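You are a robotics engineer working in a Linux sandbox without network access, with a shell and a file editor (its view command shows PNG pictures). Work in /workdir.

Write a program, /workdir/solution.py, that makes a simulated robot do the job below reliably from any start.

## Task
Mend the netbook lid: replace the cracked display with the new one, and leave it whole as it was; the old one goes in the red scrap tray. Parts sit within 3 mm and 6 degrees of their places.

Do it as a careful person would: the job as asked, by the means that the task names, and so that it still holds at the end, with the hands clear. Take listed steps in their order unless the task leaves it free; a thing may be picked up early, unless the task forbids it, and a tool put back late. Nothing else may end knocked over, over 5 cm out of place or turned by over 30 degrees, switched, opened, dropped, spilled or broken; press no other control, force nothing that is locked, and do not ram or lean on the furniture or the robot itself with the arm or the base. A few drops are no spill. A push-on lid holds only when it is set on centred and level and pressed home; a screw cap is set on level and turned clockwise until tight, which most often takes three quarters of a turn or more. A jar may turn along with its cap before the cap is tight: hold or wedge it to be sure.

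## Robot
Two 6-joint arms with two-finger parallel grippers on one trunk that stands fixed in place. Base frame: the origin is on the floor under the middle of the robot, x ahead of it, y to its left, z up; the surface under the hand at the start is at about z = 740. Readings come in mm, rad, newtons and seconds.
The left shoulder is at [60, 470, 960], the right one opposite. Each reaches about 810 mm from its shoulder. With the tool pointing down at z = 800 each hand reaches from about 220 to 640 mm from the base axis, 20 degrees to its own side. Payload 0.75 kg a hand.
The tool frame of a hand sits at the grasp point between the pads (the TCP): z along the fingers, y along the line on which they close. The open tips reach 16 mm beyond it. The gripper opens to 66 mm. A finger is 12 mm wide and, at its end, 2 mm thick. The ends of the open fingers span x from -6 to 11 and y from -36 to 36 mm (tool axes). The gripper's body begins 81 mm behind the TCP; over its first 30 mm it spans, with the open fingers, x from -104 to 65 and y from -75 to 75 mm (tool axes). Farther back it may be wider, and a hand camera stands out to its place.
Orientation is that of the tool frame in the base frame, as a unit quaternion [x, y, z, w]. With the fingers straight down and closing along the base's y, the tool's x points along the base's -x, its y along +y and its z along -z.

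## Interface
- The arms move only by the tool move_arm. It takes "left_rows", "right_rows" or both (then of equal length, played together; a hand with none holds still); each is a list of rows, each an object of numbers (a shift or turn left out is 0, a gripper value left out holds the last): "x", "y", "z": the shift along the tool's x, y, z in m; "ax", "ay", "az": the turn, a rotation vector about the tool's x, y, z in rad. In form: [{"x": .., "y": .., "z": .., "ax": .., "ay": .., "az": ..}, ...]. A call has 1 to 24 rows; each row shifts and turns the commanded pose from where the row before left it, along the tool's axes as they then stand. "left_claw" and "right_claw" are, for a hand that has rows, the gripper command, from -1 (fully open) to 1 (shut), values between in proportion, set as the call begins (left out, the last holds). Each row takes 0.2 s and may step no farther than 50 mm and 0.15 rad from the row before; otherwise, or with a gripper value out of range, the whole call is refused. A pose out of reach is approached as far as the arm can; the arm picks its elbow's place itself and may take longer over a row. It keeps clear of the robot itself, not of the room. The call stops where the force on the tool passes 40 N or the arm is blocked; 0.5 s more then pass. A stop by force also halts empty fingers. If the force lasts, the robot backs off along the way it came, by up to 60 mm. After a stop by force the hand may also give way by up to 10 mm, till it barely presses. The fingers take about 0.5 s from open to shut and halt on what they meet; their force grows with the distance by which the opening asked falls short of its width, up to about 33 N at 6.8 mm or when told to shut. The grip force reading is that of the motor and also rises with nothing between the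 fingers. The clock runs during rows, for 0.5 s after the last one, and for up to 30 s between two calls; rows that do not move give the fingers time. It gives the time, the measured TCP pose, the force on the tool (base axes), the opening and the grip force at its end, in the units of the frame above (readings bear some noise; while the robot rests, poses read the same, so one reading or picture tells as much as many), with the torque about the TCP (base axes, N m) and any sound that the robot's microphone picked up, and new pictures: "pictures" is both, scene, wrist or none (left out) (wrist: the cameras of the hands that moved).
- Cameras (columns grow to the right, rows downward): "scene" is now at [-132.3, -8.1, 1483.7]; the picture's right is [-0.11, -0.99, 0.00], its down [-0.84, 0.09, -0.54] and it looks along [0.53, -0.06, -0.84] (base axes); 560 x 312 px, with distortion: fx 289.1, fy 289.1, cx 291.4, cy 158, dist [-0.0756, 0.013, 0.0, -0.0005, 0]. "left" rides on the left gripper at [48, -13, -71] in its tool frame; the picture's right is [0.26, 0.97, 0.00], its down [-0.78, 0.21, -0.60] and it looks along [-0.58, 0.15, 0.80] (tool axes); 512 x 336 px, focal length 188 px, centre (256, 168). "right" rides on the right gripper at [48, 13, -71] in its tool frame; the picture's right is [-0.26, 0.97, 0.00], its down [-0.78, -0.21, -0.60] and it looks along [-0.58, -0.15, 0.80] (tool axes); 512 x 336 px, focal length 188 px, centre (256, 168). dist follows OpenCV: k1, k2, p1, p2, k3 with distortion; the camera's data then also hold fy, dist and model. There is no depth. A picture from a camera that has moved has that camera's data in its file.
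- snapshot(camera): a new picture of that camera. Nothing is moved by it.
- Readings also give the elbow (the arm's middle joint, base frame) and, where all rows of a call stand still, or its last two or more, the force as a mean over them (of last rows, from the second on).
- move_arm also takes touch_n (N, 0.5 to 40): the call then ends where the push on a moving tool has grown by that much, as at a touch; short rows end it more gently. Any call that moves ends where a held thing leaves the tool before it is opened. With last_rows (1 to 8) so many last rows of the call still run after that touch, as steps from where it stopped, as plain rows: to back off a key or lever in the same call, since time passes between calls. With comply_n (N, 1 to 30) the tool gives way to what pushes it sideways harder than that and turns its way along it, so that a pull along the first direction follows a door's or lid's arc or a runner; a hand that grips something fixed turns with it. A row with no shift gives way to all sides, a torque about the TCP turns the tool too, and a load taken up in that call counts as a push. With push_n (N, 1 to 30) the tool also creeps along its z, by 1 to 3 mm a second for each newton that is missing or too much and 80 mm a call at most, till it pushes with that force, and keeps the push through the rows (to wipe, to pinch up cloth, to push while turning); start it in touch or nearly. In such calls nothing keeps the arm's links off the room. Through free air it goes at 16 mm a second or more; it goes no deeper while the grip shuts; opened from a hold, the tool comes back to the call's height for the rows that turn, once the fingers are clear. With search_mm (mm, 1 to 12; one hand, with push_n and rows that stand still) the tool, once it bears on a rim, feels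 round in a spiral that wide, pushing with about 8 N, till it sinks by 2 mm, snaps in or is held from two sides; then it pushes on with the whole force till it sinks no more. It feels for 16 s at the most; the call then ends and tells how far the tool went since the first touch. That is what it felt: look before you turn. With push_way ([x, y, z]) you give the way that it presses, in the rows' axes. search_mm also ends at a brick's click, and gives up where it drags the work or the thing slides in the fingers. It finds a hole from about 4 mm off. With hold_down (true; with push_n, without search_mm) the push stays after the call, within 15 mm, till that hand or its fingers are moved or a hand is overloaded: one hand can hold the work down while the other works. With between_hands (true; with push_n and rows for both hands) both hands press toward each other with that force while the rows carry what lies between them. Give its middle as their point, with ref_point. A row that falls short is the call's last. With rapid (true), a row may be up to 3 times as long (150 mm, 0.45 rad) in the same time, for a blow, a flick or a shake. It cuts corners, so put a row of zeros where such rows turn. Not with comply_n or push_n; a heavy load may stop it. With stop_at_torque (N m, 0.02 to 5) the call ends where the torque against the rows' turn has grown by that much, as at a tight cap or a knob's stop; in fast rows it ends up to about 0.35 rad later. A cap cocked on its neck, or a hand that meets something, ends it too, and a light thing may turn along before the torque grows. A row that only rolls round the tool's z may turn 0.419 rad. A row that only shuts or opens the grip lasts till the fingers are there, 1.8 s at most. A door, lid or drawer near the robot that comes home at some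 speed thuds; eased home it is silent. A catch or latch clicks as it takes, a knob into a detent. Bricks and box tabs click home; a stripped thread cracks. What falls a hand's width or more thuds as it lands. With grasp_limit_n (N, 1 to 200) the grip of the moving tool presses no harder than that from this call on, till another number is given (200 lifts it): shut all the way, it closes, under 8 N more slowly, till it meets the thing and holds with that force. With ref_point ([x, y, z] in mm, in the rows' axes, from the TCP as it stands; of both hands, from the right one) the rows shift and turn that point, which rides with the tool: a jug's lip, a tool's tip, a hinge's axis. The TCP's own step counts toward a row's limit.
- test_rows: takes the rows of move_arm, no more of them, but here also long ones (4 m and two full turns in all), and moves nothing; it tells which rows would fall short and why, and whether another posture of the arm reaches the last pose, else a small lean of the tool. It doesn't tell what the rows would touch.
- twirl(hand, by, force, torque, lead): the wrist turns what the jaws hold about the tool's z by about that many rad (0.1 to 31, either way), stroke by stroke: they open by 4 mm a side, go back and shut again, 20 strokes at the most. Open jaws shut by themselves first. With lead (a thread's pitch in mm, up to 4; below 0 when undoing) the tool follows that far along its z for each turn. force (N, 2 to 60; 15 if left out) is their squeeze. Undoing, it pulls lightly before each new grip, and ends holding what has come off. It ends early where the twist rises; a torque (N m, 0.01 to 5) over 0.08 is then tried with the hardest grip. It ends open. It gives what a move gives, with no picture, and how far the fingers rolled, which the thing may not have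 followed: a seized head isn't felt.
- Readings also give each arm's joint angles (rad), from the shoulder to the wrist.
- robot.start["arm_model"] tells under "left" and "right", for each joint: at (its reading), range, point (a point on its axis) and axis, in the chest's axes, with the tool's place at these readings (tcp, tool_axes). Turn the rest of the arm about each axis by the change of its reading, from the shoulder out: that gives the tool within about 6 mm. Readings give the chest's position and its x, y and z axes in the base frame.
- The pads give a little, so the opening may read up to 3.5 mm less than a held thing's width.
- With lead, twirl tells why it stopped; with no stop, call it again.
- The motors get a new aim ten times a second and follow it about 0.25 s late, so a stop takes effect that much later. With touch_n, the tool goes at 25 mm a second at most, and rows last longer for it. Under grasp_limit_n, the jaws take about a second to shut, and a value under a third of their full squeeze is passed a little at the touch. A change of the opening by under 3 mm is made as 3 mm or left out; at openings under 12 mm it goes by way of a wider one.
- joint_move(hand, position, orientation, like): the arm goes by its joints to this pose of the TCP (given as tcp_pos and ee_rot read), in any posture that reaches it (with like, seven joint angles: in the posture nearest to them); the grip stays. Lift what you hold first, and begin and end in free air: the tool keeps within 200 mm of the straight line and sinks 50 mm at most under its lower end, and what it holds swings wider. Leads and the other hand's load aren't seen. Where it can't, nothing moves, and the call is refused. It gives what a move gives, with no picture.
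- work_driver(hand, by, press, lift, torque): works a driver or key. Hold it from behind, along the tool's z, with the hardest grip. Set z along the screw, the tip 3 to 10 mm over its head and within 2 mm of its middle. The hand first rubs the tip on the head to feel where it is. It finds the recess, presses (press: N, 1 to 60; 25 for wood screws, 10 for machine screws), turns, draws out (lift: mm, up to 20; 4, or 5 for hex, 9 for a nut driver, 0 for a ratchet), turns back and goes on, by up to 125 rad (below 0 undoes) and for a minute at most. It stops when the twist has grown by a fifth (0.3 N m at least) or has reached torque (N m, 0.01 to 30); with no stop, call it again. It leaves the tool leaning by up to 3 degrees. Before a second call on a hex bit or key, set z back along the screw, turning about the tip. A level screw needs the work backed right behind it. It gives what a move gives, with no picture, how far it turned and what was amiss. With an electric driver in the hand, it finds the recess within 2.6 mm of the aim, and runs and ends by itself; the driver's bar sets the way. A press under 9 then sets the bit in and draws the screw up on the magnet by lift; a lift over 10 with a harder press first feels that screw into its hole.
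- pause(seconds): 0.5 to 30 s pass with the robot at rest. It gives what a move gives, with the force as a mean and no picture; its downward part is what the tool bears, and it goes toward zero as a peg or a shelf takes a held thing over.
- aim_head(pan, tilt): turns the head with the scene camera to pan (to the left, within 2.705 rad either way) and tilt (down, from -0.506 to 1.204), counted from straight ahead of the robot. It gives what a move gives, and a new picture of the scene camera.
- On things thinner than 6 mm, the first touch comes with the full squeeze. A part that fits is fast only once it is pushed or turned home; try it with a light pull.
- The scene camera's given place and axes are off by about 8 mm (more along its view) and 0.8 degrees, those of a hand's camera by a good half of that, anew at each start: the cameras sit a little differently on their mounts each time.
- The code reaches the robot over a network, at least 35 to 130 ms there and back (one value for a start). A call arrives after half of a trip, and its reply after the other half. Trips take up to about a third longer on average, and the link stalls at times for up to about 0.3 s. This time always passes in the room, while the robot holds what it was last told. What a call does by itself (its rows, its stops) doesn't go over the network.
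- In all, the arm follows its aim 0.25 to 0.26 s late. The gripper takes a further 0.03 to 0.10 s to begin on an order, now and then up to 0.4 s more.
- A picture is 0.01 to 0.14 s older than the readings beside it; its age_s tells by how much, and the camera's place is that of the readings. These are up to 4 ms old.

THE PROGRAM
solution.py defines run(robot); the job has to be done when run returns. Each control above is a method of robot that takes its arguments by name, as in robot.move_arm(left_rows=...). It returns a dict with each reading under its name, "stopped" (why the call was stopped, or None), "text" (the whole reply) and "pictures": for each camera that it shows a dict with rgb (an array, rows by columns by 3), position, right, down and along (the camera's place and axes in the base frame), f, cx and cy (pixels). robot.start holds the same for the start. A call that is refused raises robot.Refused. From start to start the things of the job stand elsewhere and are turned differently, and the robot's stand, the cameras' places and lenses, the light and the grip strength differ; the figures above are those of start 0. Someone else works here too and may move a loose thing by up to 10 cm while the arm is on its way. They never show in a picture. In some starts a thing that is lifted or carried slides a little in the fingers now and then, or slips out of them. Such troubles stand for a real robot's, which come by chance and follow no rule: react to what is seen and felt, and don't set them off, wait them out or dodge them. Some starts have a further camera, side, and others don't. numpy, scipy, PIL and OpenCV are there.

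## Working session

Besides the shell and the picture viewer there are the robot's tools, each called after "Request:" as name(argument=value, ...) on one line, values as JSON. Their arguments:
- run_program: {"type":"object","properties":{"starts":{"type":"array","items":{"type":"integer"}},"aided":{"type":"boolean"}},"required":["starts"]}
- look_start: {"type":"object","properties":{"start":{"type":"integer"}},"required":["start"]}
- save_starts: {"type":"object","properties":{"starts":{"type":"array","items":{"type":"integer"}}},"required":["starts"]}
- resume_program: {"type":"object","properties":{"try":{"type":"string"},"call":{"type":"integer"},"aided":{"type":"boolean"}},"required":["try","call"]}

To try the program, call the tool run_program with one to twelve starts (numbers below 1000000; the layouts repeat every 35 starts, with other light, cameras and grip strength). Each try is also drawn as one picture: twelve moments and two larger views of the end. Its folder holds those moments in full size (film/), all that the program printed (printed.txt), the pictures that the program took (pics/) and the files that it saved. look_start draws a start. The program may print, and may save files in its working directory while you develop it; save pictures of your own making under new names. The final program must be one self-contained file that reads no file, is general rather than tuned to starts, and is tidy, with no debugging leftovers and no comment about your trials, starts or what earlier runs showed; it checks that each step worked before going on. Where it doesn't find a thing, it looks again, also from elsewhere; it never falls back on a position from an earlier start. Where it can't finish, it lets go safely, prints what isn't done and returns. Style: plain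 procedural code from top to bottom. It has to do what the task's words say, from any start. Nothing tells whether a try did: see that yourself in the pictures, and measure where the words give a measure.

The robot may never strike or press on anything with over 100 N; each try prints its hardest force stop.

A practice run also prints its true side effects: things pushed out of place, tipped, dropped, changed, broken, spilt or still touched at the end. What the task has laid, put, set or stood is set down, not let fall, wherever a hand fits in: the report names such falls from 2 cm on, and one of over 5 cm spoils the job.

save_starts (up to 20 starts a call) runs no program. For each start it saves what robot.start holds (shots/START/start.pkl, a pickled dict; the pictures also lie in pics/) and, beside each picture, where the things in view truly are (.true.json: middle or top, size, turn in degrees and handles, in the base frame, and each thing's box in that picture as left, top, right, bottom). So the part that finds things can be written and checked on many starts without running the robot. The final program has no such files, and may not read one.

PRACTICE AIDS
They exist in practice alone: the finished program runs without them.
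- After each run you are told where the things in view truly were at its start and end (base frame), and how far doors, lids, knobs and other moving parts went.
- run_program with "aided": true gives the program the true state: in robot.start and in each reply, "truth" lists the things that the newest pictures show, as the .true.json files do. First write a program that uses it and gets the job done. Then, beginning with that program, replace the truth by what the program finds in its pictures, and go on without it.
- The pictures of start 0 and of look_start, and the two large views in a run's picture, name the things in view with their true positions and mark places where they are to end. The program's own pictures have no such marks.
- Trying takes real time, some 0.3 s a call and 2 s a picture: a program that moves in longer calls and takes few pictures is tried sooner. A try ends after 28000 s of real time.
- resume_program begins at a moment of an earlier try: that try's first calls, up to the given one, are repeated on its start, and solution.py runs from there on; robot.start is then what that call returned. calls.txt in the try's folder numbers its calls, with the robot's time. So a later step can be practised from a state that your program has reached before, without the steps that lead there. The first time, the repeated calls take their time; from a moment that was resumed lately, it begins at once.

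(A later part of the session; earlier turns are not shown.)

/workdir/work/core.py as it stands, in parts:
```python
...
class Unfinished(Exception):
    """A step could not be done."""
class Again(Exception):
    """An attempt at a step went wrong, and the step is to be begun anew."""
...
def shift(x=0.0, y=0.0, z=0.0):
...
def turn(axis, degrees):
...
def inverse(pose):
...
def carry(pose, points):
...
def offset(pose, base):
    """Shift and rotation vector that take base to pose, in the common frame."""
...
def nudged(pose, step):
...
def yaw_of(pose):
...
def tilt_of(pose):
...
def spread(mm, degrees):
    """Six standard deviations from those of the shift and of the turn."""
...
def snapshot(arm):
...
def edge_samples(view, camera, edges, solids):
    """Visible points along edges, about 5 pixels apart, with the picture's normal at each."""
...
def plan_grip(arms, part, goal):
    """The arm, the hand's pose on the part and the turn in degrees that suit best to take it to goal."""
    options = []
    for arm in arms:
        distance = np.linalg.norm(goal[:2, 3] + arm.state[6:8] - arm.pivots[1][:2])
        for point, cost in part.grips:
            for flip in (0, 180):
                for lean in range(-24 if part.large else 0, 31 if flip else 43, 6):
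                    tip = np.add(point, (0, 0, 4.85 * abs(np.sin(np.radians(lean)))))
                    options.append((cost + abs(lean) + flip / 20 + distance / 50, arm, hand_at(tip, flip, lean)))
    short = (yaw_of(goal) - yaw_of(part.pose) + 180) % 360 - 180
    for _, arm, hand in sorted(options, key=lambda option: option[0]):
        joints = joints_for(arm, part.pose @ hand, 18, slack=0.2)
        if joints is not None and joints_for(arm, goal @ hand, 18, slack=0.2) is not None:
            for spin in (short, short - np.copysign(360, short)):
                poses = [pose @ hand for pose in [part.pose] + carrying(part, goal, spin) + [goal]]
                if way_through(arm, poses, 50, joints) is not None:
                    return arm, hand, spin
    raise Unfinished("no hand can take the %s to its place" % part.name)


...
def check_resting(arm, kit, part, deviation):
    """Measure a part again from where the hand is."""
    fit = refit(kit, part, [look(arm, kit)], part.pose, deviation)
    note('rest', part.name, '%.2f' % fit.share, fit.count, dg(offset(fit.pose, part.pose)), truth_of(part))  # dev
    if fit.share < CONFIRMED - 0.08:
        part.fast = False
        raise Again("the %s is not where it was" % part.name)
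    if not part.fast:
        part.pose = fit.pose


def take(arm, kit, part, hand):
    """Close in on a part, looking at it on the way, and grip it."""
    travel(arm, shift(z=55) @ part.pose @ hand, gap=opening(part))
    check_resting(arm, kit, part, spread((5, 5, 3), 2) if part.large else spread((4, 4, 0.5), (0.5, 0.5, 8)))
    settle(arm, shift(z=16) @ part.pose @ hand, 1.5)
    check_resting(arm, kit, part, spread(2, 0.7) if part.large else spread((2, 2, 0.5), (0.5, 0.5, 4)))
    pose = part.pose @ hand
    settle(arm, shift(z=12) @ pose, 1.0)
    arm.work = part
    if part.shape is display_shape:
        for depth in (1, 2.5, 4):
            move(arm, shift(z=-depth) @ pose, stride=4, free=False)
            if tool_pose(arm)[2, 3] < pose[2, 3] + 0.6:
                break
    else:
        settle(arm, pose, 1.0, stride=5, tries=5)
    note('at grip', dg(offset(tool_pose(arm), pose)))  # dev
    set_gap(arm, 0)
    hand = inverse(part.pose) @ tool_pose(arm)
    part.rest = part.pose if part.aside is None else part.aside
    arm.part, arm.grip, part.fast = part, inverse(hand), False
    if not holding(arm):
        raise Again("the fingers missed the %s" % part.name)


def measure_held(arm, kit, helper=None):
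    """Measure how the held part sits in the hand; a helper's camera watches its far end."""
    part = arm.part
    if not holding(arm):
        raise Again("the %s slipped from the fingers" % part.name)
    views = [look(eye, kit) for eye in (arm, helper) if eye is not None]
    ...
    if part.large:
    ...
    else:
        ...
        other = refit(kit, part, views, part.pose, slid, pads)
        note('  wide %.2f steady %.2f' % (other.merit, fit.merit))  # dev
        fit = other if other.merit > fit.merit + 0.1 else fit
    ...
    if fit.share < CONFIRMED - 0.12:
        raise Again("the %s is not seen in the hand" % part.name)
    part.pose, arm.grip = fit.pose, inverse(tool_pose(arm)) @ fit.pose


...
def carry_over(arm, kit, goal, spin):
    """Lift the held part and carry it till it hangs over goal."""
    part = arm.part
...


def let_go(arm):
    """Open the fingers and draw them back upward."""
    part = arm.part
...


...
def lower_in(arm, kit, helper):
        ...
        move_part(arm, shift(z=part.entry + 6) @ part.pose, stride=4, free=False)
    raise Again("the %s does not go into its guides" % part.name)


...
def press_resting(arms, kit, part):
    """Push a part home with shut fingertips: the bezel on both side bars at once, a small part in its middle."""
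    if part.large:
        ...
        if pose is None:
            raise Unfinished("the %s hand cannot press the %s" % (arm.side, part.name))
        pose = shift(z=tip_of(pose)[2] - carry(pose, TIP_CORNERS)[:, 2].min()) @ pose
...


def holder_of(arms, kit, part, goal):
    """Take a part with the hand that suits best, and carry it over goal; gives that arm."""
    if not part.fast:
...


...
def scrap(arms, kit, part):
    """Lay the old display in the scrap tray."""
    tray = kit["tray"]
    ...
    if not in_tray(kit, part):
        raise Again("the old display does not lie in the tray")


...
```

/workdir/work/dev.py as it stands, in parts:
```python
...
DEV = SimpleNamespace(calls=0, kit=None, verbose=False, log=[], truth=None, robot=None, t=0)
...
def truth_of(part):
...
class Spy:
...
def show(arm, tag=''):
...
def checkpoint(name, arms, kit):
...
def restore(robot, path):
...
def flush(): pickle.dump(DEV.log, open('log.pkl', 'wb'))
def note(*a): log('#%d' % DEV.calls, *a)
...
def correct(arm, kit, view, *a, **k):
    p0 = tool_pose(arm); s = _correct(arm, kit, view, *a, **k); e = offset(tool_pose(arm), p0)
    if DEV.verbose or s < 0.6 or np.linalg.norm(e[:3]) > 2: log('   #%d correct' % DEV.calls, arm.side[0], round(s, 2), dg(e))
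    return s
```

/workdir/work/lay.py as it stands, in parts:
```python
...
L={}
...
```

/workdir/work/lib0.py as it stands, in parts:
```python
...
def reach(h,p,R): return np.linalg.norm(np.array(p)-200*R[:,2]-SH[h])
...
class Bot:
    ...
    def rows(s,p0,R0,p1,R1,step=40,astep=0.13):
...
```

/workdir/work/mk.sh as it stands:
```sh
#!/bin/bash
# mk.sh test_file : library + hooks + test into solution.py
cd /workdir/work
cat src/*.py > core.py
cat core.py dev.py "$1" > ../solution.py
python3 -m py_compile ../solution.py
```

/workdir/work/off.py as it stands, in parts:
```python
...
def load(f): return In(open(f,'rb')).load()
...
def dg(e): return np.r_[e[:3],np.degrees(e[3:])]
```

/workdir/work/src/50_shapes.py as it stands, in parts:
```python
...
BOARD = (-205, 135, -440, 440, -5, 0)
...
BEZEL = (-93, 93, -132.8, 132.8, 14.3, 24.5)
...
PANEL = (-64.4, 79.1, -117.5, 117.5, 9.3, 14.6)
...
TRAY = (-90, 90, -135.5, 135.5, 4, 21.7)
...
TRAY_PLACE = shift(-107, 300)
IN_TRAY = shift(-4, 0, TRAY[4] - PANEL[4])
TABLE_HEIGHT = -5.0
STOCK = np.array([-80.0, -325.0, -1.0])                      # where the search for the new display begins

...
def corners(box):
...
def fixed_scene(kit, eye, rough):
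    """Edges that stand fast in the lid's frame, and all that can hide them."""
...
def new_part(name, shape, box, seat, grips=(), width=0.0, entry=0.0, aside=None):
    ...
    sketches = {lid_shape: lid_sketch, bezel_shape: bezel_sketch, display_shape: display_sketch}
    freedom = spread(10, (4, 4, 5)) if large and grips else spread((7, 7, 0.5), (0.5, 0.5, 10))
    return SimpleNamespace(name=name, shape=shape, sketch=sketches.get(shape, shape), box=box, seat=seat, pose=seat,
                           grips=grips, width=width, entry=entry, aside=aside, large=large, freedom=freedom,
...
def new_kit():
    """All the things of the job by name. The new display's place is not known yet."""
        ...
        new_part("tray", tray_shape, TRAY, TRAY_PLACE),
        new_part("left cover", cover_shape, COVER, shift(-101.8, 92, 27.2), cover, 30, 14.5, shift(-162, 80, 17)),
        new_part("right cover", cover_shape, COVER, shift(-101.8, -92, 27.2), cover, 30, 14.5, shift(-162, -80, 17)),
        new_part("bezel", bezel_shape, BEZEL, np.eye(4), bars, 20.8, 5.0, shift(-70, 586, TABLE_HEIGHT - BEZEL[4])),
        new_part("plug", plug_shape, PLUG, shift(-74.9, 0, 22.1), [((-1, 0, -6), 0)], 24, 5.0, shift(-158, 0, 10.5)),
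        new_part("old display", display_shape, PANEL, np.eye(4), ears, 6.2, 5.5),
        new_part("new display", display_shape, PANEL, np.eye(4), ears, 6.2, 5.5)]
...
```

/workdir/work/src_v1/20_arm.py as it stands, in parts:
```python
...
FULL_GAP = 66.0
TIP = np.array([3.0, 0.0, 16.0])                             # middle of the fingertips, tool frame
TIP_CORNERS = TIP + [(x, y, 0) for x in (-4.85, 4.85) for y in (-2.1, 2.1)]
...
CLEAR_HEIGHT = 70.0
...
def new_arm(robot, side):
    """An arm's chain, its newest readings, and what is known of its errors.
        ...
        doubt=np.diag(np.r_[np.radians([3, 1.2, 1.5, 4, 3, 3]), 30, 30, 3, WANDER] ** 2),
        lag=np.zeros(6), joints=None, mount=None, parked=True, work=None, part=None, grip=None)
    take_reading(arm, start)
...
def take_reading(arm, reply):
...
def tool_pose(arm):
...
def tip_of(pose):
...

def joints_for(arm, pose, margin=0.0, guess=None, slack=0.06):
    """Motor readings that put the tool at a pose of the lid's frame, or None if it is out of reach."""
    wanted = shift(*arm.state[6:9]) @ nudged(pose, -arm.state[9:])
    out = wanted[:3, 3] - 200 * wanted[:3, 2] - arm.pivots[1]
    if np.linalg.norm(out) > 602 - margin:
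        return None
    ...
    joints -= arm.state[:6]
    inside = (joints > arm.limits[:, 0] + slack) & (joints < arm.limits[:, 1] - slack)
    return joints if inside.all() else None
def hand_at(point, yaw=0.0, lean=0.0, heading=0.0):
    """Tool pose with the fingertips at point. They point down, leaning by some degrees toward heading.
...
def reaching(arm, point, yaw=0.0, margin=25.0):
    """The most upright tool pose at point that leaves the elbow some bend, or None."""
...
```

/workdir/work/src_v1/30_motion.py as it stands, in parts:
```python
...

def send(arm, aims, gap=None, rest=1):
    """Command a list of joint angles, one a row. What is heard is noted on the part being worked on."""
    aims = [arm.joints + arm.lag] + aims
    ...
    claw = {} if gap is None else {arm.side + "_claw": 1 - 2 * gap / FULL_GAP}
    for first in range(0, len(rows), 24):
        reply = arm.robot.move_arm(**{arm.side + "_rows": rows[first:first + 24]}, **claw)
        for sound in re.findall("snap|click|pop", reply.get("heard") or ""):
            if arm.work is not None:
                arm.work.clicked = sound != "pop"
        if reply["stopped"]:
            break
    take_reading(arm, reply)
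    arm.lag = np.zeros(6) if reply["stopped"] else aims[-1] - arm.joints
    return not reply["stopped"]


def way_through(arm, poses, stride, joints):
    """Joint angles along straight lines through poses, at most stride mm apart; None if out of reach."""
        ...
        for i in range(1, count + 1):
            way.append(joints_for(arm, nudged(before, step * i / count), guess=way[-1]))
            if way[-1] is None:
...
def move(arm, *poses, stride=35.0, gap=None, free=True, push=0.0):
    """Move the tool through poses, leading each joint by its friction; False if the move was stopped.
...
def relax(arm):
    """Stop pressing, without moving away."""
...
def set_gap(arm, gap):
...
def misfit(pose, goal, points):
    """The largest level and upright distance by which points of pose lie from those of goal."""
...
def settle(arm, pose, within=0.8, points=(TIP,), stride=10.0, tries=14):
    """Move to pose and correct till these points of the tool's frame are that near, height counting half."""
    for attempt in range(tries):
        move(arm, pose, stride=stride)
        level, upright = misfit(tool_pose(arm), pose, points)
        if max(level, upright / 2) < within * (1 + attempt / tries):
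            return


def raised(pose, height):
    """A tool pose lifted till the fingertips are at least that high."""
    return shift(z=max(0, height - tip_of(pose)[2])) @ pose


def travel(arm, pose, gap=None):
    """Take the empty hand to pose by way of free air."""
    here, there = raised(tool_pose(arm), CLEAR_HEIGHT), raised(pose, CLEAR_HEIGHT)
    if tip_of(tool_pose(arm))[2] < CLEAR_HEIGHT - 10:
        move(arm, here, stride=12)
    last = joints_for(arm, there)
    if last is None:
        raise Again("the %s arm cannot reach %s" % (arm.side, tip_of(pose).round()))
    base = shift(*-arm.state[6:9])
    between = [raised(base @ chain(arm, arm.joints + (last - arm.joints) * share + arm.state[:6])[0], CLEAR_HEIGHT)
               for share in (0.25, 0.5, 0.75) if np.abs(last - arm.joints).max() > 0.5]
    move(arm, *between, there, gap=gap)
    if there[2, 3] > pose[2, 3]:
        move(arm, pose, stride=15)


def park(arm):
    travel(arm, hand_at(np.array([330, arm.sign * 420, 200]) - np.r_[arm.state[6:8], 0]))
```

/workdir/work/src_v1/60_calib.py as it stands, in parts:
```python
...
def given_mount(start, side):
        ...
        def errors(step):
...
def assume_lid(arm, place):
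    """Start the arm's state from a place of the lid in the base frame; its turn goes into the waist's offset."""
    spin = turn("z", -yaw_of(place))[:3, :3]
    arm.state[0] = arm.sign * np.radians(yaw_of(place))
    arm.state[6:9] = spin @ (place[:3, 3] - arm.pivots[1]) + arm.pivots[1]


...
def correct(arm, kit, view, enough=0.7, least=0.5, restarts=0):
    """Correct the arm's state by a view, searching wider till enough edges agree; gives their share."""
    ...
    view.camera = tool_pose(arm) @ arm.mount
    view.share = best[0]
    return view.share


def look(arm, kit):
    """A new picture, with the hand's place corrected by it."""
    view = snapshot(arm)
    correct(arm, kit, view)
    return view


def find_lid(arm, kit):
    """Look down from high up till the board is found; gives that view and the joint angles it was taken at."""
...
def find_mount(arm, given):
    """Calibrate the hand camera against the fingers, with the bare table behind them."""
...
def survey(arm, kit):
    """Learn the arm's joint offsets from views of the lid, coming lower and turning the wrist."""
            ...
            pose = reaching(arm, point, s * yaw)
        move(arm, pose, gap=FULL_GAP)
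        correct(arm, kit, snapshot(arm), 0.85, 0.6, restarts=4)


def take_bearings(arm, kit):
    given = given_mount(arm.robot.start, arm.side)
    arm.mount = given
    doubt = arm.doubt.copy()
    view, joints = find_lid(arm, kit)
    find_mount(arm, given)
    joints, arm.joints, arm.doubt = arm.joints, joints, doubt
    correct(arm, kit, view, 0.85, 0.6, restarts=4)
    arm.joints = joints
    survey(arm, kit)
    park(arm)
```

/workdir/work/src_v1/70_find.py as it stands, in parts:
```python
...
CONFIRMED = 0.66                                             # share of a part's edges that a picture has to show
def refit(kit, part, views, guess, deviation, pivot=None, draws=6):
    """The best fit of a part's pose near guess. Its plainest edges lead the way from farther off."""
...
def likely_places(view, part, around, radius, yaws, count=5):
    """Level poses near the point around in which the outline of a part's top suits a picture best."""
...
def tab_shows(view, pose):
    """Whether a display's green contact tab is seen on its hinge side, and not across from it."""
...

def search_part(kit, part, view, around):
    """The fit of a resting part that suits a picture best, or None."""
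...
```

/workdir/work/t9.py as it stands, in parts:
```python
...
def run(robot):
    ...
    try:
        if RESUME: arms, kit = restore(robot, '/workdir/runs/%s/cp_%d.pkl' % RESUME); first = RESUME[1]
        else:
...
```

```bash
cd /workdir/work; python3 - <<'E'
def sub(p,*pairs):
    s=open(p).read()
    for a,b in pairs:
        assert s.count(a)==1,(p,a,s.count(a)); s=s.replace(a,b)
    open(p,'w').write(s)
sub('src/20_arm.py',
('def joints_for(arm, pose, margin=0.0, guess=None, slack=0.06):\n    """Motor readings that put the tool at a pose of the lid\'s frame, or None if it is out of reach."""',
 'def joints_for(arm, pose, margin=0.0, guess=None):\n    """Motor readings that put the tool at a pose of the lid\'s frame, or None if it is out of reach.\n\n    margin is the reach to spare in mm; each joint then keeps a hundredth of a rad per mm to spare.\n    """'),
('> 602 - margin','> 604 - margin'),
('    inside = (joints > arm.limits[:, 0] + slack) & (joints < arm.limits[:, 1] - slack)','    slack = 0.01 + margin / 100\n    inside = (joints > arm.limits[:, 0] + slack) & (joints < arm.limits[:, 1] - slack)'),
('lag=np.zeros(6), joints=None, mount=None, parked=True, work=None, part=None, grip=None)','lag=np.zeros(6), joints=None, mount=None, parked=True, work=None, part=None, grip=None, pinch=0.0)'),
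)
sub('src/30_motion.py',
('def send(arm, aims, gap=None, rest=1):\n    """Command a list of joint angles, one a row. What is heard is noted on the part being worked on."""',
'''def play(arm, rows, **options):
    """One call of the arm; False if it was stopped. What is heard is noted on the part being worked on."""
    reply = arm.robot.move_arm(**{arm.side + "_rows": rows}, **options)
    take_reading(arm, reply)
    for sound in re.findall("snap|click|pop", reply.get("heard") or ""):
        if arm.work is not None:
            arm.work.clicked = sound != "pop"
    return not reply["stopped"]


def send(arm, aims, gap=None, rest=1):
    """Command a list of joint angles, one a row; False if the move was stopped."""'''),
('''    for first in range(0, len(rows), 24):
        reply = arm.robot.move_arm(**{arm.side + "_rows": rows[first:first + 24]}, **claw)
        for sound in re.findall("snap|click|pop", reply.get("heard") or ""):
            if arm.work is not None:
                arm.work.clicked = sound != "pop"
        if reply["stopped"]:
            break
    take_reading(arm, reply)
    arm.lag = np.zeros(6) if reply["stopped"] else aims[-1] - arm.joints
    return not reply["stopped"]
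''','''    done = all(play(arm, rows[first:first + 24], **claw) for first in range(0, len(rows), 24))
    arm.lag = aims[-1] - arm.joints if done else np.zeros(6)
    return done
'''),
('def way_through(arm, poses, stride, joints):','def way_through(arm, poses, stride, joints, margin=0.0):'),
('nudged(before, step * i / count), guess=way[-1]))','nudged(before, step * i / count), margin, way[-1]))'),
('''    for attempt in range(tries):
        move(arm, pose, stride=stride)
        level, upright = misfit(tool_pose(arm), pose, points)
        if max(level, upright / 2) < within * (1 + attempt / tries):
            return
''','''    for attempt in range(tries):
        before = tip_of(tool_pose(arm))
        done = move(arm, pose, stride=stride)
        level, upright = misfit(tool_pose(arm), pose, points)
        if max(level, upright / 2) < within * (1 + attempt / tries):
            return
        tip = tip_of(tool_pose(arm))
        left = np.linalg.norm(tip - tip_of(pose))
        if not done or attempt and left > 2.5 and np.linalg.norm(tip - before) < left / 4:
            note('blocked', tip - tip_of(pose), arm.force)  # dev
            relax(arm)
            return


def touch_down(arm):
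    """Lower the hand in short steps till something bears it."""
    start = tool_pose(arm)
    for depth in range(3, 80, 3):
        before = tool_pose(arm)[2, 3]
        move(arm, shift(z=-depth) @ start, stride=3, free=False)
        if depth > 3 and before - tool_pose(arm)[2, 3] < 1.2:
            return


def feel_in(arm):
    """Let the hand feel round for the hole on whose rim the held part stands."""
    relax(arm)
    down = [float(value) for value in -tool_pose(arm)[2, :3]]
    play(arm, [{"x": 0.0}] * 2, push_n=5, search_mm=4, push_way=down)
    arm.lag = np.zeros(6)
'''),
)
sub('src/50_shapes.py',
('''    freedom = spread(10, (4, 4, 5)) if large and grips else spread((7, 7, 0.5), (0.5, 0.5, 10))
''','''    if grips:
        freedom = spread(10, (4, 4, 5)) if large else spread((7, 7, 3), (2, 2, 10))
    else:
        freedom = spread((7, 7, 0.5), (0.3, 0.3, 5))
'''))
sub('src/60_calib.py',
('''    """Start the arm's state from a place of the lid in the base frame; its turn goes into the waist's offset."""
    spin = turn("z", -yaw_of(place))[:3, :3]
    arm.state[0] = arm.sign * np.radians(yaw_of(place))
    arm.state[6:9] = spin @ (place[:3, 3] - arm.pivots[1]) + arm.pivots[1]
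''','''    """Put a place of the lid in the base frame into the arm's state; its turn goes into the waist's offset."""
    spin = turn("z", -yaw_of(place))[:3, :3]
    arm.state[0] += arm.sign * np.radians(yaw_of(place))
    arm.state[6:9] = spin @ (place[:3, 3] - arm.pivots[1]) + arm.pivots[1]


def doubt_lid(arm, mm, degrees):
    """Allow for the lid having slid and turned by about that much."""
    out = arm.state[6:8] - arm.pivots[1][:2]
    slopes = np.zeros((len(arm.state), 3))
    slopes[6:8, :2] = mm * np.eye(2)
    slopes[[0, 6, 7], 2] = np.radians(degrees) * np.array([arm.sign, out[1], -out[0]])
    arm.doubt = arm.doubt + slopes @ slopes.T
'''),
('''    """A new picture, with the hand's place corrected by it."""
    view = snapshot(arm)
    correct(arm, kit, view)
    return view
''','''    """A new picture, with the hand's place corrected by it. It is lost if it misses the lid where that should show."""
    view = snapshot(arm)
    doubt_lid(arm, 0.15, 0.03)
    in_sight = len(edge_samples(view, view.camera, *fixed_scene(kit, view.camera[:3, 3], False)).points) >= 40
    view.lost = correct(arm, kit, view) < 0.5 and in_sight
    if view.lost:
        doubt = arm.doubt
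        doubt_lid(arm, 8, 2)
        view.lost = correct(arm, kit, view, 0.8, 0.68, restarts=5) < 0.68
        if view.lost:
            arm.doubt = doubt
    return view
'''),
('''        move(arm, pose, gap=FULL_GAP)
        correct(arm, kit, snapshot(arm), 0.85, 0.6, restarts=4)
''','''        if pose is not None:
            move(arm, pose, gap=FULL_GAP)
            correct(arm, kit, snapshot(arm), 0.85, 0.6, restarts=4)
'''),
('''def take_bearings(arm, kit):
    given = given_mount(arm.robot.start, arm.side)
    arm.mount = given
    doubt = arm.doubt.copy()
    view, joints = find_lid(arm, kit)
    find_mount(arm, given)
    joints, arm.joints, arm.doubt = arm.joints, joints, doubt
    correct(arm, kit, view, 0.85, 0.6, restarts=4)
    arm.joints = joints
    survey(arm, kit)
    park(arm)
''','''def take_bearings(arms, kit):
    """Find the lid with each hand's camera, and learn that camera's mount and that arm's errors."""
    for arm in arms:
        move(arm, hand_at((300, arm.sign * 400, 270)))
    for arm in arms:
        arm.mount = given_mount(arm.robot.start, arm.side)
        doubt = arm.doubt.copy()
        view, joints = find_lid(arm, kit)
        find_mount(arm, arm.mount)
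        joints, arm.joints, arm.doubt = arm.joints, joints, doubt
        correct(arm, kit, view, 0.85, 0.6, restarts=4)
        arm.joints = joints
        survey(arm, kit)
        park(arm)
    kit["board"].fast = kit["tray"].fast = False
'''),
('    view.share = best[0]\n    return view.share\n','    return best[0]\n'))
s=open('src/70_find.py').read()
a=s.index('def search_part(')
s=s[:a]+'''def on_floor(part, pose):
    """A small part's pose, made level on the board or the table if it is nearly so."""
    x, y, z = carry(pose, (0, 0, part.box[4]))
    floor = 0 if BOARD[0] < x < BOARD[1] else TABLE_HEIGHT
    if part.large or abs(z - floor) > 4 or tilt_of(pose) > 6:
        return pose
    return shift(*pose[:2, 3], floor - part.box[4]) @ turn("z", yaw_of(pose))


def is_twin(kit, part, pose):
    """Whether pose is the place of another part of the same shape."""
    return any(other is not part and other.shape is part.shape and other.pose is not None
               and np.linalg.norm(other.pose[:3, 3] - pose[:3, 3]) < part.box[1] for other in kit.values())


def search_part(kit, part, view, around):
    """The fit of a resting part that suits a picture best, or None."""
    fits = [] if part.pose is None else [refit(kit, part, [view], on_floor(part, part.pose), part.freedom / 3)]
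    if not fits or fits[0].merit < 0.85:
        places, radius = [], 170 if part.large else 130
        for floor in (0, 16) if part.grips else (part.box[4],):
            level = np.r_[around[:2], floor - part.box[4]]
            if part.shape is display_shape:
                found = likely_places(view, part, level, radius, range(0, 180, 3), 3)
                places += found + [pose @ shift(14.7) @ turn("z", 180) for pose in found]
            else:
                yaws = yaw_of(part.pose) + (np.arange(-45, 46, 3) if part.large else np.arange(-72, 73, 8))
                places += likely_places(view, part, level, radius, yaws, 4)
        fits += [refit(kit, part, [view], pose, part.freedom, draws=2) for pose in places]
    note('search', part.name, ' '.join('%.2f/%d' % (f.merit, f.count) for f in fits))  # dev
    fits = [fit for fit in fits if fit.count > (50 if part.large else 12) and not is_twin(kit, part, fit.pose)]
    fits.sort(key=lambda fit: -fit.merit)
    if part.name == "new display":
        fits = [fit for fit in fits[:6] if tab_shows(view, fit.pose)]
    deviation = part.freedom / 2 if part.large else spread((3, 3, 0.5), (0.5, 0.5, 5))
    fits = [refit(kit, part, [view], on_floor(part, fit.pose), deviation) for fit in fits[:3]]
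    return max((fit for fit in fits if fit.merit > CONFIRMED), key=lambda fit: fit.merit, default=None)


def nearest(arms, point):
    return min(arms, key=lambda arm: np.linalg.norm(point[:2] + arm.state[6:8] - arm.pivots[1][:2]))


def bring(arms, arm):
    """Make room for an arm to work."""
    for other in arms:
        if other is not arm and other.part is None and not other.parked:
            park(other)
            other.parked = True
    arm.parked = False


def look_over(arms, kit, point, yaw=0.0):
    """A picture from over a point, taken by the nearer arm; None if that is out of reach."""
    arm = nearest(arms, point)
    pose = reaching(arm, point - turn("z", arm.sign * yaw)[:3, 0] * point[2] / 8, arm.sign * yaw)
    if pose is None:
        return None
    bring(arms, arm)
    travel(arm, pose, gap=FULL_GAP)
    return look(arm, kit)


def find(arms, kit, part):
    """Look for a loose part, first where it was and then from other places, till a picture shows it well."""
    last = STOCK if part.pose is None else part.pose[:3, 3]
    height, best = 230 if part.large else 90, None
    looks = ((0, 0, 0, 0), (0, 0, 60, -60), (-30, 70, 40, 0), (-30, -70, 40, 30), (60, 0, 60, -30),
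             (0, 160, 40, -30), (0, -160, 40, 0), (-120, 0, 40, 0), (120, 0, 40, -30))
    for index, (dx, dy, dz, yaw) in enumerate(looks):
        around = last + (dx, dy, 0)
        view = look_over(arms, kit, np.r_[around[:2], height + dz], yaw)
        fit = None if view is None else search_part(kit, part, view, around)
        if fit is not None and (best is None or fit.merit > best.merit):
            best = fit
        if best is not None and best.merit > 0.8 - 0.03 * index:
            pose = part.pose = best.pose
            note('found', part.name, pose[:3, 3], '%.2f yaw %.1f tilt %.1f' % (best.merit, yaw_of(pose), tilt_of(pose)), truth_of(part))  # dev
            return
    raise Unfinished("the %s was not found" % part.name)


def follow_lid(arms, kit):
    """Look whether the lid has been moved, and if so move the lid's frame along with it."""
    view = look_over(arms, kit, np.array([0.0, 0.0, 230.0]))
    fit = search_part(kit, kit["lid"], view, np.zeros(3)) if view is not None and view.lost else None
    if fit is not None:
        moved = shift(*fit.pose[:2, 3]) @ turn("z", yaw_of(fit.pose))
        note('lid moved', dg(offset(moved, np.eye(4))))  # dev
        for arm in arms:
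            assume_lid(arm, shift(*arm.state[6:9]) @ moved)
            doubt_lid(arm, 3, 0.7)
        for part in kit.values():
            if not part.fast and part.pose is not None:
                part.pose = inverse(moved) @ part.pose
            if part.aside is not None:
                part.aside = inverse(moved) @ part.aside


'''
open('src/70_find.py','w').write(s)
E
cat > src/80_handle.py <<'E'
# ---------------------------------------------------------------- taking, carrying and fitting

def carry_height(part):
    """Height of a carried part's underside: clear of the lid, and low enough for a slip to do no harm."""
    return 42.0 if part.shape is display_shape else 37.0 if part.large else 30.0


def level_at(part, pose, yaw):
    return shift(*pose[:2, 3], carry_height(part) - part.box[4]) @ turn("z", yaw)


def carrying(part, start, goal, spin):
    """A part's poses on its way: up, round by spin degrees, and across in short legs."""
    yaws = yaw_of(goal) - np.linspace(spin, 0, int(abs(spin) / 45 + 0.9) + 1)
    way = goal[:3, 3] - start[:3, 3]
    legs = int(np.linalg.norm(way) / 110 + 0.9)
    return ([level_at(part, start, yaw) for yaw in yaws]
            + [level_at(part, shift(*way * (i + 1) / legs) @ start, yaw_of(goal)) for i in range(legs)])


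def plan_grip(arms, part, start, goal, flips=(0,)):
    """The arm, the hand's pose on a part and the turn in degrees that suit best to take it to goal, or None.

    A hand flipped by 180 degrees has its camera on the part's far side.
    """
    options = []
    for arm in arms:
        distance = np.linalg.norm(goal[:2, 3] + arm.state[6:8] - arm.pivots[1][:2])
        for point, cost in part.grips:
            for flip in flips:
                for lean in range(-24 if part.large else 0, 31 if flip else 43, 6):
                    tip = np.add(point, (0, 0, 4.85 * abs(np.sin(np.radians(lean)))))
                    options.append((cost + abs(lean) + flip / 20 + distance / 50, arm, hand_at(tip, flip, lean)))
    short = (yaw_of(goal) - yaw_of(start) + 180) % 360 - 180
    for _, arm, hand in sorted(options, key=lambda option: option[0]):
        joints = joints_for(arm, start @ hand, 20)
        if joints is not None and joints_for(arm, goal @ hand, 20) is not None:
            for spin in (short, short - np.copysign(360, short)):
                poses = [pose @ hand for pose in [start, *carrying(part, start, goal, spin), goal]]
                if way_through(arm, poses, 50, joints, 14) is not None:
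                    return arm, hand, spin
    return None


def plan_stop(arms, part, goal):
    """A place to set a part down and grip it anew, where no one grip takes it to goal; and the plan for that."""
    here = shift(*part.pose[:3, 3] + (0, 0, 10)) @ turn("z", yaw_of(part.pose))
    stops = [here @ turn("z", degrees) for degrees in (30, -30, 60, -60, 90, -90, 135, -135, 180)]
    if not part.large:
        stops = [part.aside] + stops
    else:
        stops += [shift(*(here[:3, 3] + goal[:3, 3])[:2] / 2, 25 - part.box[4]) @ turn("z", yaw_of(goal))]
    for stop in stops:
        plan = plan_grip(arms, part, part.pose, stop, (0, 180))
        if plan is not None and plan_grip(arms, part, stop, goal) is not None:
            return stop, plan
    raise Unfinished("no hand can take the %s to its place" % part.name)


def opening(part):
    return part.width + (10 if part.width < 10 else 13)


def holding(arm):
    return abs(arm.gap - arm.part.width + 0.5) < 2.5


def check_resting(arm, kit, part, deviation):
    """Measure a part again from where the hand is."""
    fit = refit(kit, part, [look(arm, kit)], on_floor(part, part.pose), deviation)
    note('rest', part.name, '%.2f' % fit.share, fit.count, dg(offset(fit.pose, part.pose)), truth_of(part))  # dev
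    if fit.share < (0.58 if part.large else 0.5):
        part.fast = False
        raise Again("the %s is not where it was" % part.name)
    if not part.fast:
        part.pose = fit.pose


def take(arm, kit, part, hand):
    """Close in on a part, looking at it on the way, and grip it."""
    travel(arm, shift(z=55) @ part.pose @ hand, gap=opening(part))
    check_resting(arm, kit, part, spread((5, 5, 3), 2) if part.large else spread((4, 4, 0.5), (0.5, 0.5, 8)))
    settle(arm, shift(z=16) @ part.pose @ hand, 1.5)
    check_resting(arm, kit, part, spread(2, 0.7) if part.large else spread((2, 2, 0.5), (0.5, 0.5, 4)))
    pose = part.pose @ hand
    settle(arm, shift(z=12) @ pose, 1.0)
    arm.work = part
    if part.shape is display_shape:
        for depth in (1, 2.5, 4):
            move(arm, shift(z=-depth) @ pose, stride=4, free=False)
            if tool_pose(arm)[2, 3] < pose[2, 3] + 0.6:
                break
    else:
        settle(arm, pose, 1.0, stride=5, tries=5)
    note('at grip', dg(offset(tool_pose(arm), pose)))  # dev
    set_gap(arm, 0)
    tips = hand @ shift(*TIP)
    error = offset(inverse(part.pose) @ tool_pose(arm) @ shift(*TIP), tips)
    error[[1, 3, 5]] = 0                                     # the shut fingers centre and square the part
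    arm.part, arm.pinch, part.fast = part, arm.gap, False
    arm.grip = shift(*TIP) @ inverse(nudged(tips, error))
    if not holding(arm):
        raise Again("the fingers missed the %s" % part.name)


def measure_held(arm, kit, helper=None):
    """Measure how the held part sits in the hand; a helper's camera watches its far end. Gives the views."""
    part = arm.part
    if not holding(arm):
        raise Again("the %s slipped from the fingers" % part.name)
    views = [look(eye, kit) for eye in (arm, helper) if eye is not None]
    pads = tool_pose(arm) @ shift(3, 0, 12)
    if part.large:
        steady, slid = spread((0.7, 0.5, 0.7), (3, 1.5 if helper else 0.7, 0.7)), spread((5, 0.7, 3), (6, 6, 1.5))
    else:
        steady, slid = spread((0.8, 0.1, 0.6), (0.2, 2, 0.2)), spread((4, 0.1, 3), (0.2, 10, 0.2))
    fit = refit(kit, part, views, part.pose, steady, pads)
    if fit.merit < 0.8:
        other = refit(kit, part, views, part.pose, slid, pads)
        note('  wide %.2f steady %.2f' % (other.merit, fit.merit))  # dev
        fit = other if other.merit > fit.merit + 0.1 else fit
    note('held', part.name, '%.2f' % fit.share, fit.count, 'gap', arm.gap, 'change', dg(offset(fit.pose, part.pose)), 'pose', dg(offset(fit.pose, part.seat)), truth_of(part))  # dev
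    if fit.share < 0.5:
        raise Again("the %s is not seen in the hand" % part.name)
    part.pose, arm.grip = fit.pose, inverse(tool_pose(arm)) @ fit.pose
    return views


def check_grip(arm):
    """A display that hangs down and pries the fingers apart is about to fall."""
    droop = np.degrees(np.arcsin(abs(arm.grip[1, 2])))
    if arm.part.shape is display_shape and (droop > 6 or arm.gap > arm.pinch + 0.5):
        raise Again("the %s has slid in the fingers" % arm.part.name)


def move_part(arm, *poses, **options):
    move(arm, *[pose @ inverse(arm.grip) for pose in poses], **options)
    if not holding(arm):
        raise Again("the %s slipped from the fingers" % arm.part.name)


def settle_part(arm, pose, within):
    settle(arm, pose @ inverse(arm.grip), within, carry(arm.grip, corners(arm.part.box)), stride=6)


def carry_over(arm, kit, goal, spin):
    """Lift the held part and carry it till it hangs over goal."""
    part = arm.part
    start = yaw_of(part.pose)
    rise = carry_height(part) - carry(part.pose, corners(part.box))[:, 2].min()
    move_part(arm, shift(z=max(rise, 12)) @ part.pose, stride=4, free=False)
    measure_held(arm, kit)
    check_grip(arm)
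    spin -= (yaw_of(part.pose) - start + 180) % 360 - 180
    poses = carrying(part, part.pose, goal, spin)
    high = carry(part.pose, corners(part.box))[:, 2].min() > carry_height(part) - 8
    for pose in poses[high:]:
        move_part(arm, pose, stride=14)
        measure_held(arm, kit)
        check_grip(arm)


def let_go(arm):
    """Open the fingers and draw them back upward."""
    part = arm.part
    relax(arm)
    arm.part = None
    set_gap(arm, max(opening(part) - 2, arm.gap + 6))
    move(arm, shift(z=30) @ tool_pose(arm), stride=6, free=False)


def set_down(arm, goal):
    """Set the held part down at goal, or on whatever lies there."""
    settle_part(arm, shift(z=22 if arm.part.large else 8) @ goal, 2.0)
    move_part(arm, shift(z=4) @ goal, stride=4, free=False)
    touch_down(arm)
    note('down', dg(offset(arm.part.pose, goal)), arm.force)  # dev
    let_go(arm)


def fetch(arms, kit, part, goal):
    """Take a part with the hand that suits best, and carry it over goal; gives that arm."""
    for _ in range(3):
        if not part.fast:
            find(arms, kit, part)
        plan = plan_grip(arms, part, part.pose, goal)
        stop, (arm, hand, spin) = plan_stop(arms, part, goal) if plan is None else (goal, plan)
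        note('plan', part.name, arm.side, tip_of(hand), hand[:3, 2], 'flip' * int(hand[0, 0] > 0), 'spin %.0f' % spin, '' if plan else 'STOP')  # dev
        bring(arms, arm)
        take(arm, kit, part, hand)
        carry_over(arm, kit, stop, spin)
        if plan is not None:
            return arm
        set_down(arm, stop)
    raise Again("the %s is hard to reach" % part.name)


def seated(part, pose, slack=1.0):
    level, upright = misfit(pose, part.seat, corners(part.box))
    note('misfit', round(level, 1), round(upright, 1))  # dev
    return level < 1.8 * slack and upright < 2.6 * slack


def hover(arm, kit, helper=None):
    """Hold the part right over its guides."""
    part = arm.part
    settle_part(arm, shift(z=part.entry + (14 if part.large else 4)) @ part.seat, 1.5)
    if any(view.lost for view in measure_held(arm, kit, helper)):
        raise Again("the lid is not where it was")
    check_grip(arm)
    settle_part(arm, shift(z=part.entry + (3.5 if part.large else 2)) @ part.seat, 0.9 if part.large else 0.7)
    note('hover', dg(offset(part.pose, part.seat)))  # dev


def lay_in(arm, kit, helper):
    """Lower a large part into its guides, while the other hand's camera watches its far end."""
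    part = arm.part
    watching = reaching(helper, np.array([-30, -arm.sign * 165, 95]), -helper.sign * 80)
    if watching is None:
        helper = None
    else:
        helper.parked = False
        travel(helper, watching, gap=FULL_GAP)
    for _ in range(4):
        hover(arm, kit, helper)
        for _ in range(2):
            move_part(arm, part.seat, stride=2.5, free=False, push=3)
            note('lowered', dg(offset(part.pose, part.seat)), arm.force, part.clicked)  # dev
            measure_held(arm, kit, helper)
            if part.clicked or seated(part, part.pose):
                return
            if misfit(part.pose, part.seat, corners(part.box))[0] > 1.2:
                break
        move_part(arm, shift(z=part.entry + 8) @ part.pose, stride=4, free=False)
    raise Again("the %s does not go into its guides" % part.name)


def over_seat(part):
    return part.pose[2, 3] - part.seat[2, 3]


def push_on(arm, kit):
    """Lower a small part onto its socket or post, feeling for it where it meets the rim, and push till it clicks."""
    part = arm.part
    for _ in range(3):
        hover(arm, kit)
        for height in sorted({max(part.entry - 8, 0), 0}, reverse=True):
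            if over_seat(part) > height:
                move_part(arm, shift(z=height) @ part.seat, stride=2.5, free=False, push=2)
                note('lowered', height, dg(offset(part.pose, part.seat)), arm.force, part.clicked)  # dev
            if over_seat(part) > height + 2.3 and not part.clicked:
                feel_in(arm)
                note('felt', dg(offset(part.pose, part.seat)), arm.force, part.clicked)  # dev
            if over_seat(part) > height + 3:
                break
        for push in (12, 17, 22, 28):
            if over_seat(part) < 3 and not part.clicked:
                move_part(arm, shift(z=-over_seat(part)) @ part.pose, stride=2, free=False, push=push)
                note('pressed', push, dg(offset(part.pose, part.seat)), arm.force, part.clicked)  # dev
        if part.clicked or over_seat(part) < 3:
            return
        move_part(arm, shift(z=part.entry + 6 - over_seat(part)) @ part.pose, stride=4, free=False)
    raise Again("the %s does not go on" % part.name)


def press_resting(arms, kit, part):
    """Push a part home with shut fingertips: the bezel on both side bars at once, a small part in its middle."""
    if part.large:
        spots = [(arm, (-3, arm.sign * 122.4, BEZEL[5] + 1), -arm.sign * 80) for arm in arms]
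    else:
        spots = [(nearest(arms, part.seat[:3, 3]), part.seat[:3, 3] + (0, 0, 1), 0)]
        bring(arms, spots[0][0])
    poses = []
    for arm, point, yaw in spots:
        pose = reaching(arm, np.array(point), yaw, 15)
        if pose is None:
            raise Unfinished("the %s hand cannot press the %s" % (arm.side, part.name))
        pose = shift(z=tip_of(pose)[2] - carry(pose, TIP_CORNERS)[:, 2].min()) @ pose
        arm.work, arm.parked = part, False
        travel(arm, shift(z=30) @ pose, gap=FULL_GAP / 2)
        look(arm, kit)
        set_gap(arm, 0)
        settle(arm, shift(z=7) @ pose, 1.5)
        poses.append((arm, pose))
    for push in (6, 12, 18, 24) if part.large else (10, 16, 22, 28):
        for arm, pose in poses:
            if not part.clicked:
                move(arm, pose, stride=3, free=False, push=push)
                note('pushed', arm.side, push, tip_of(tool_pose(arm)), arm.force, part.clicked)  # dev
    for arm, pose in poses:
        relax(arm)
        move(arm, shift(z=30) @ pose, stride=8, free=False)
        set_gap(arm, FULL_GAP)


def check_seat(arms, kit, part, slack):
    """Look with the hands that are near whether a part lies at its seat."""
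    views = [look(arm, kit) for arm in arms if not arm.parked]
    fit = refit(kit, part, views, part.seat, spread(2, 1))
    part.pose = fit.pose
    note('final', part.name, '%.2f' % fit.share, dg(offset(part.pose, part.seat)), part.clicked, truth_of(part))  # dev
    if fit.share < 0.5 or not seated(part, part.pose, slack):
        raise Again("the %s does not lie at its seat" % part.name)


# ---------------------------------------------------------------- the steps of the job

def take_off(arms, kit, part):
    """Take a part off the lid and set it down aside: on the far side of the new display, if need be."""
    if part.large and part.fast and plan_grip(arms, part, part.pose, part.aside) is None:
        find(arms, kit, kit["new display"])
        edge = carry(kit["new display"].pose, corners(PANEL))[:, 1].min()
        part.aside = shift(part.aside[0, 3], min(-part.aside[1, 3], edge - 160), part.aside[2, 3])
    arm = fetch(arms, kit, part, part.aside)
    set_down(arm, part.aside)
    check_resting(arm, kit, part, part.freedom / 3)


def in_tray(kit, part):
    inside = carry(inverse(kit["tray"].pose) @ part.pose, corners(part.box))
    note('in tray', inside.round(1).tolist())  # dev
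    return (np.abs(inside[:, :2]) < (TRAY[1], TRAY[3])).all() and inside[:, 2].max() < TRAY[4] + 9


def scrap(arms, kit, part):
    """Lay the old display in the scrap tray."""
    tray = kit["tray"]
    if not part.fast:
        find(arms, kit, part)
    find(arms, kit, tray)
    if in_tray(kit, part):
        return
    arm = fetch(arms, kit, part, tray.pose @ IN_TRAY)
    check_resting(arm, kit, tray, tray.freedom / 3)
    set_down(arm, tray.pose @ IN_TRAY)
    check_resting(arm, kit, part, part.freedom / 3)
    if not in_tray(kit, part):
        raise Again("the old display does not lie in the tray")


def put_in(arms, kit, part):
    """Fetch a part and fit it in its seat. All but the display have to click."""
    part.clicked = False
    arm = fetch(arms, kit, part, part.seat)
    if part.large:
        lay_in(arm, kit, next(other for other in arms if other is not arm))
    else:
        push_on(arm, kit)
    let_go(arm)
    if part.shape is display_shape:
        check_seat(arms, kit, part, 1.0)
    elif not part.clicked:
        check_seat(arms, kit, part, 1.4)
        press_resting(arms, kit, part)
        if not part.clicked:
            raise Again("the %s has not clicked home" % part.name)
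    else:
        check_seat(arms, kit, part, 2.0)
    part.pose, part.fast = part.seat, True


def recover(arms):
    """Empty the hands without a fall and lift them clear. A large part is set down where it hangs."""
    for arm in arms:
        part = arm.part
        if part is not None:
            if holding(arm) and not part.large and not part.clicked:
                yaw = yaw_of(part.pose)
                way = [level_at(part, pose, yaw) @ inverse(arm.grip) for pose in (part.pose, part.aside)]
                if way_through(arm, [tool_pose(arm), *way], 50, arm.joints, 5) is not None:
                    move(arm, *way, stride=6, free=False)
            if arm.gap > 2.5:
                touch_down(arm)
            let_go(arm)
        if not arm.parked:
            relax(arm)
            move(arm, raised(tool_pose(arm), CLEAR_HEIGHT), stride=8, free=False)


def carry_out(arms, kit, step, part):
    """Do a step, and begin it anew where something goes wrong."""
    for _ in range(8):
        try:
            return step(arms, kit, part)
        except (Again, arms[0].robot.Refused) as trouble:
            print("Trying again:", trouble)
            note('AGAIN', trouble)  # dev
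        recover(arms)
        follow_lid(arms, kit)
    raise Unfinished("too many tries went wrong")


STEPS = (
    (take_off, "left cover"), (take_off, "right cover"), (take_off, "bezel"), (take_off, "plug"),
    (scrap, "old display"),
    (put_in, "new display"), (put_in, "plug"), (put_in, "bezel"), (put_in, "left cover"), (put_in, "right cover"))


def run(robot):
    robot = Spy(robot)  # dev
    arms = [new_arm(robot, side) for side in ("left", "right")]
    kit = new_kit()
    to_do = list(STEPS)
    DEV.kit = kit  # dev
    if RESUME: arms, kit = restore(robot, '/workdir/runs/%s/cp_%d.pkl' % RESUME); to_do = to_do[RESUME[1]:]  # dev
    troubles = Unfinished, Again, robot.Refused
    try:
        if not RESUME:  # dev-if
            take_bearings(arms, kit)
        while to_do:
            checkpoint(str(10 - len(to_do)), arms, kit)  # dev
            step, name = to_do[0]
            carry_out(arms, kit, step, kit[name])
            to_do.pop(0)
        print("The new display is in, and the lid is whole again.")
    except troubles as trouble:
        print("Stopped:", trouble)
        print("Not done:", ", ".join("%s the %s" % (step.__name__.replace("_", " "), name) for step, name in to_do))
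    try:
        recover(arms)
        for arm in arms:
            park(arm)
    except troubles as trouble:
        print("The hands may not be clear:", trouble)
    flush()  # dev
E
echo "RESUME = None" > t12.py; ./mk.sh t12.py; cat > pl.py <<'E'
from off import *
from lay import L
import time
def d(plan):
    if plan is None: return 'NONE'
    a,h,sp=plan; return '%s(%d,%d) L%d%s%s'%(a.side[0],*tip_of(h)[:2].round(),round(np.degrees(np.arcsin(h[0,2]))),' flip'*int(h[0,0]>0),' sp%d'%sp if abs(sp)>1 else '')
for s,T in L.items():
    st=load('../shots/%d/start.pkl'%s); arms=[new_arm(SimpleNamespace(start=st),x) for x in ('left','right')]
    lid=np.array(T['netbook lid']['centre'][:2]+[745.])
    for a in arms: a.state[6:9]=lid
    kit=new_kit(); n=T['new display']; out=[]; t=time.time()
    kit['new display'].pose=shift(*(np.array(n['centre'])-lid))@turn('z',n['yaw']+90)@shift(-3.8,0,-15.6)
    for name,p in kit.items():
        if not p.grips or (name!='new display' and s not in (0,2,4,7,9,15)): continue
        goal={'new display':p.seat,'old display':TRAY_PLACE@IN_TRAY}.get(name,p.aside)
        plan=plan_grip(arms,p,p.pose,goal); o=d(plan)
        if plan is None and name=='bezel': goal=shift(-70,-586,goal[2,3]); o='right side '+d(plan_grip(arms,p,p.pose,goal))
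        elif plan is None: stop,plan=plan_stop(arms,p,goal); o='STOP '+d(plan)+' then '+d(plan_grip(arms,p,stop,goal))
        if p.aside is not None: o+=' / '+d(plan_grip(arms,p,goal,p.seat))
        out.append(name[:7]+':'+o)
    print(s,'; '.join(out),'%.1fs'%(time.time()-t))
E
python3 pl.py
```

```text
0 left co:l(-2,0) L0 / l(-2,0) L0; right c:r(-2,0) L0 / r(-2,0) L0; bezel:l(-3,122) L0 / l(-3,122) L0; plug:l(-1,0) L12 / l(-1,0) L12; old dis:l(7,121) L0; new dis:r(7,-121) L0 sp19 0.6s
1 new dis:r(7,-121) L0 sp-183 0.1s
2 left co:l(-2,0) L0 / l(-2,0) L0; right c:l(-2,0) L0 / l(-2,0) L0; bezel:l(-3,122) L0 / l(-3,122) L0; plug:l(-1,0) L0 / l(-1,0) L0; old dis:l(7,121) L0; new dis:r(7,-121) L30 sp92 0.3s
3 new dis:r(7,-121) L0 sp-2 0.0s
4 left co:l(-2,0) L0 / l(-2,0) L0; right c:r(-2,0) L0 / r(-2,0) L0; bezel:l(-3,122) L0 / l(-3,122) L0; plug:l(-1,0) L0 / l(-1,0) L0; old dis:l(7,121) L0; new dis:r(7,-121) L12 sp-182 0.7s
5 new dis:STOP r(7,121) L0 sp29 then r(7,-121) L0 sp115 0.4s
6 new dis:r(7,-121) L0 sp92 0.1s
7 left co:l(-2,0) L0 / l(-2,0) L0; right c:r(-2,0) L0 / r(-2,0) L0; bezel:l(-3,122) L6 / l(-3,122) L6; plug:r(-1,0) L0 / r(-1,0) L0; old dis:l(7,121) L12; new dis:r(7,-121) L0 sp62 0.7s
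8 new dis:r(7,-121) L0 sp-2 0.1s
9 left co:r(-2,0) L0 / r(-2,0) L0; right c:r(-2,0) L0 / r(-2,0) L0; bezel:l(-3,122) L24 / l(-3,122) L24; plug:r(-1,0) L0 / r(-1,0) L0; old dis:l(7,121) L30; new dis:r(7,-121) L0 sp132 0.8s
10 new dis:r(7,-121) L30 sp92 0.1s
11 new dis:STOP r(7,121) L0 sp29 then r(7,-121) L0 sp108 0.3s
12 new dis:r(7,-121) L0 sp22 0.0s
13 new dis:STOP r(7,121) L0 sp29 then r(7,-121) L0 sp115 0.3s
14 new dis:r(7,-121) L0 sp-182 0.1s
15 left co:r(-2,0) L0 / r(-2,0) L0; right c:r(-2,0) L0 / r(-2,0) L0; bezel:right side r(-3,-122) L6 / r(-3,-122) L6; plug:r(-1,0) L0 / r(-1,0) L0; old dis:r(-8,-121) L36; new dis:r(7,-121) L0 sp89 0.4s
16 new dis:r(7,-121) L0 sp-5 0.0s
17 new dis:r(7,-121) L0 sp-167 0.1s
18 new dis:STOP r(7,121) L0 sp30 then r(7,-121) L12 sp96 0.3s
19 new dis:r(7,-121) L0 sp20 0.1s
20 new dis:r(7,-121) L0 sp31 0.1s
21 new dis:r(7,-121) L0 sp5 0.1s
22 new dis:r(7,-121) L0 sp91 0.1s
23 new dis:r(7,-121) L0 sp104 0.1s
24 new dis:r(7,-121) L0 sp30 0.0s
25 new dis:r(7,-121) L0 sp-175 0.1s
26 new dis:r(7,-121) L0 sp122 0.1s
27 new dis:r(7,-121) L0 sp-196 0.1s
28 new dis:r(7,-121) L0 sp-191 0.1s
29 new dis:r(7,-121) L0 sp-102 0.1s
30 new dis:r(7,-121) L12 sp83 0.2s
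31 new dis:r(7,-121) L0 sp-86 0.1s
32 new dis:r(7,-121) L0 sp-172 0.2s
33 new dis:r(7,-121) L0 sp-62 0.1s
34 new dis:r(7,-121) L12 sp62 0.1s
```

```bash
cd /workdir/work; python3 - <<'E'
p='src/80_handle.py'; s=open(p).read()
s=s.replace("        if not RESUME:  # dev-if\n            take_bearings(arms, kit)\n","        take_bearings(arms, kit)\n"); open(p,'w').write(s)
E
cat >> dev.py <<'E'
_take_bearings = take_bearings
def take_bearings(arms, kit):
    if not RESUME: _take_bearings(arms, kit)
E
sed -i "s/if DEV.verbose or s < 0.6 or/if DEV.verbose or 0.3 < s < 0.5 and kit['tray'].fast or/" dev.py
./mk.sh t12.py
```

```text
(no output)
```

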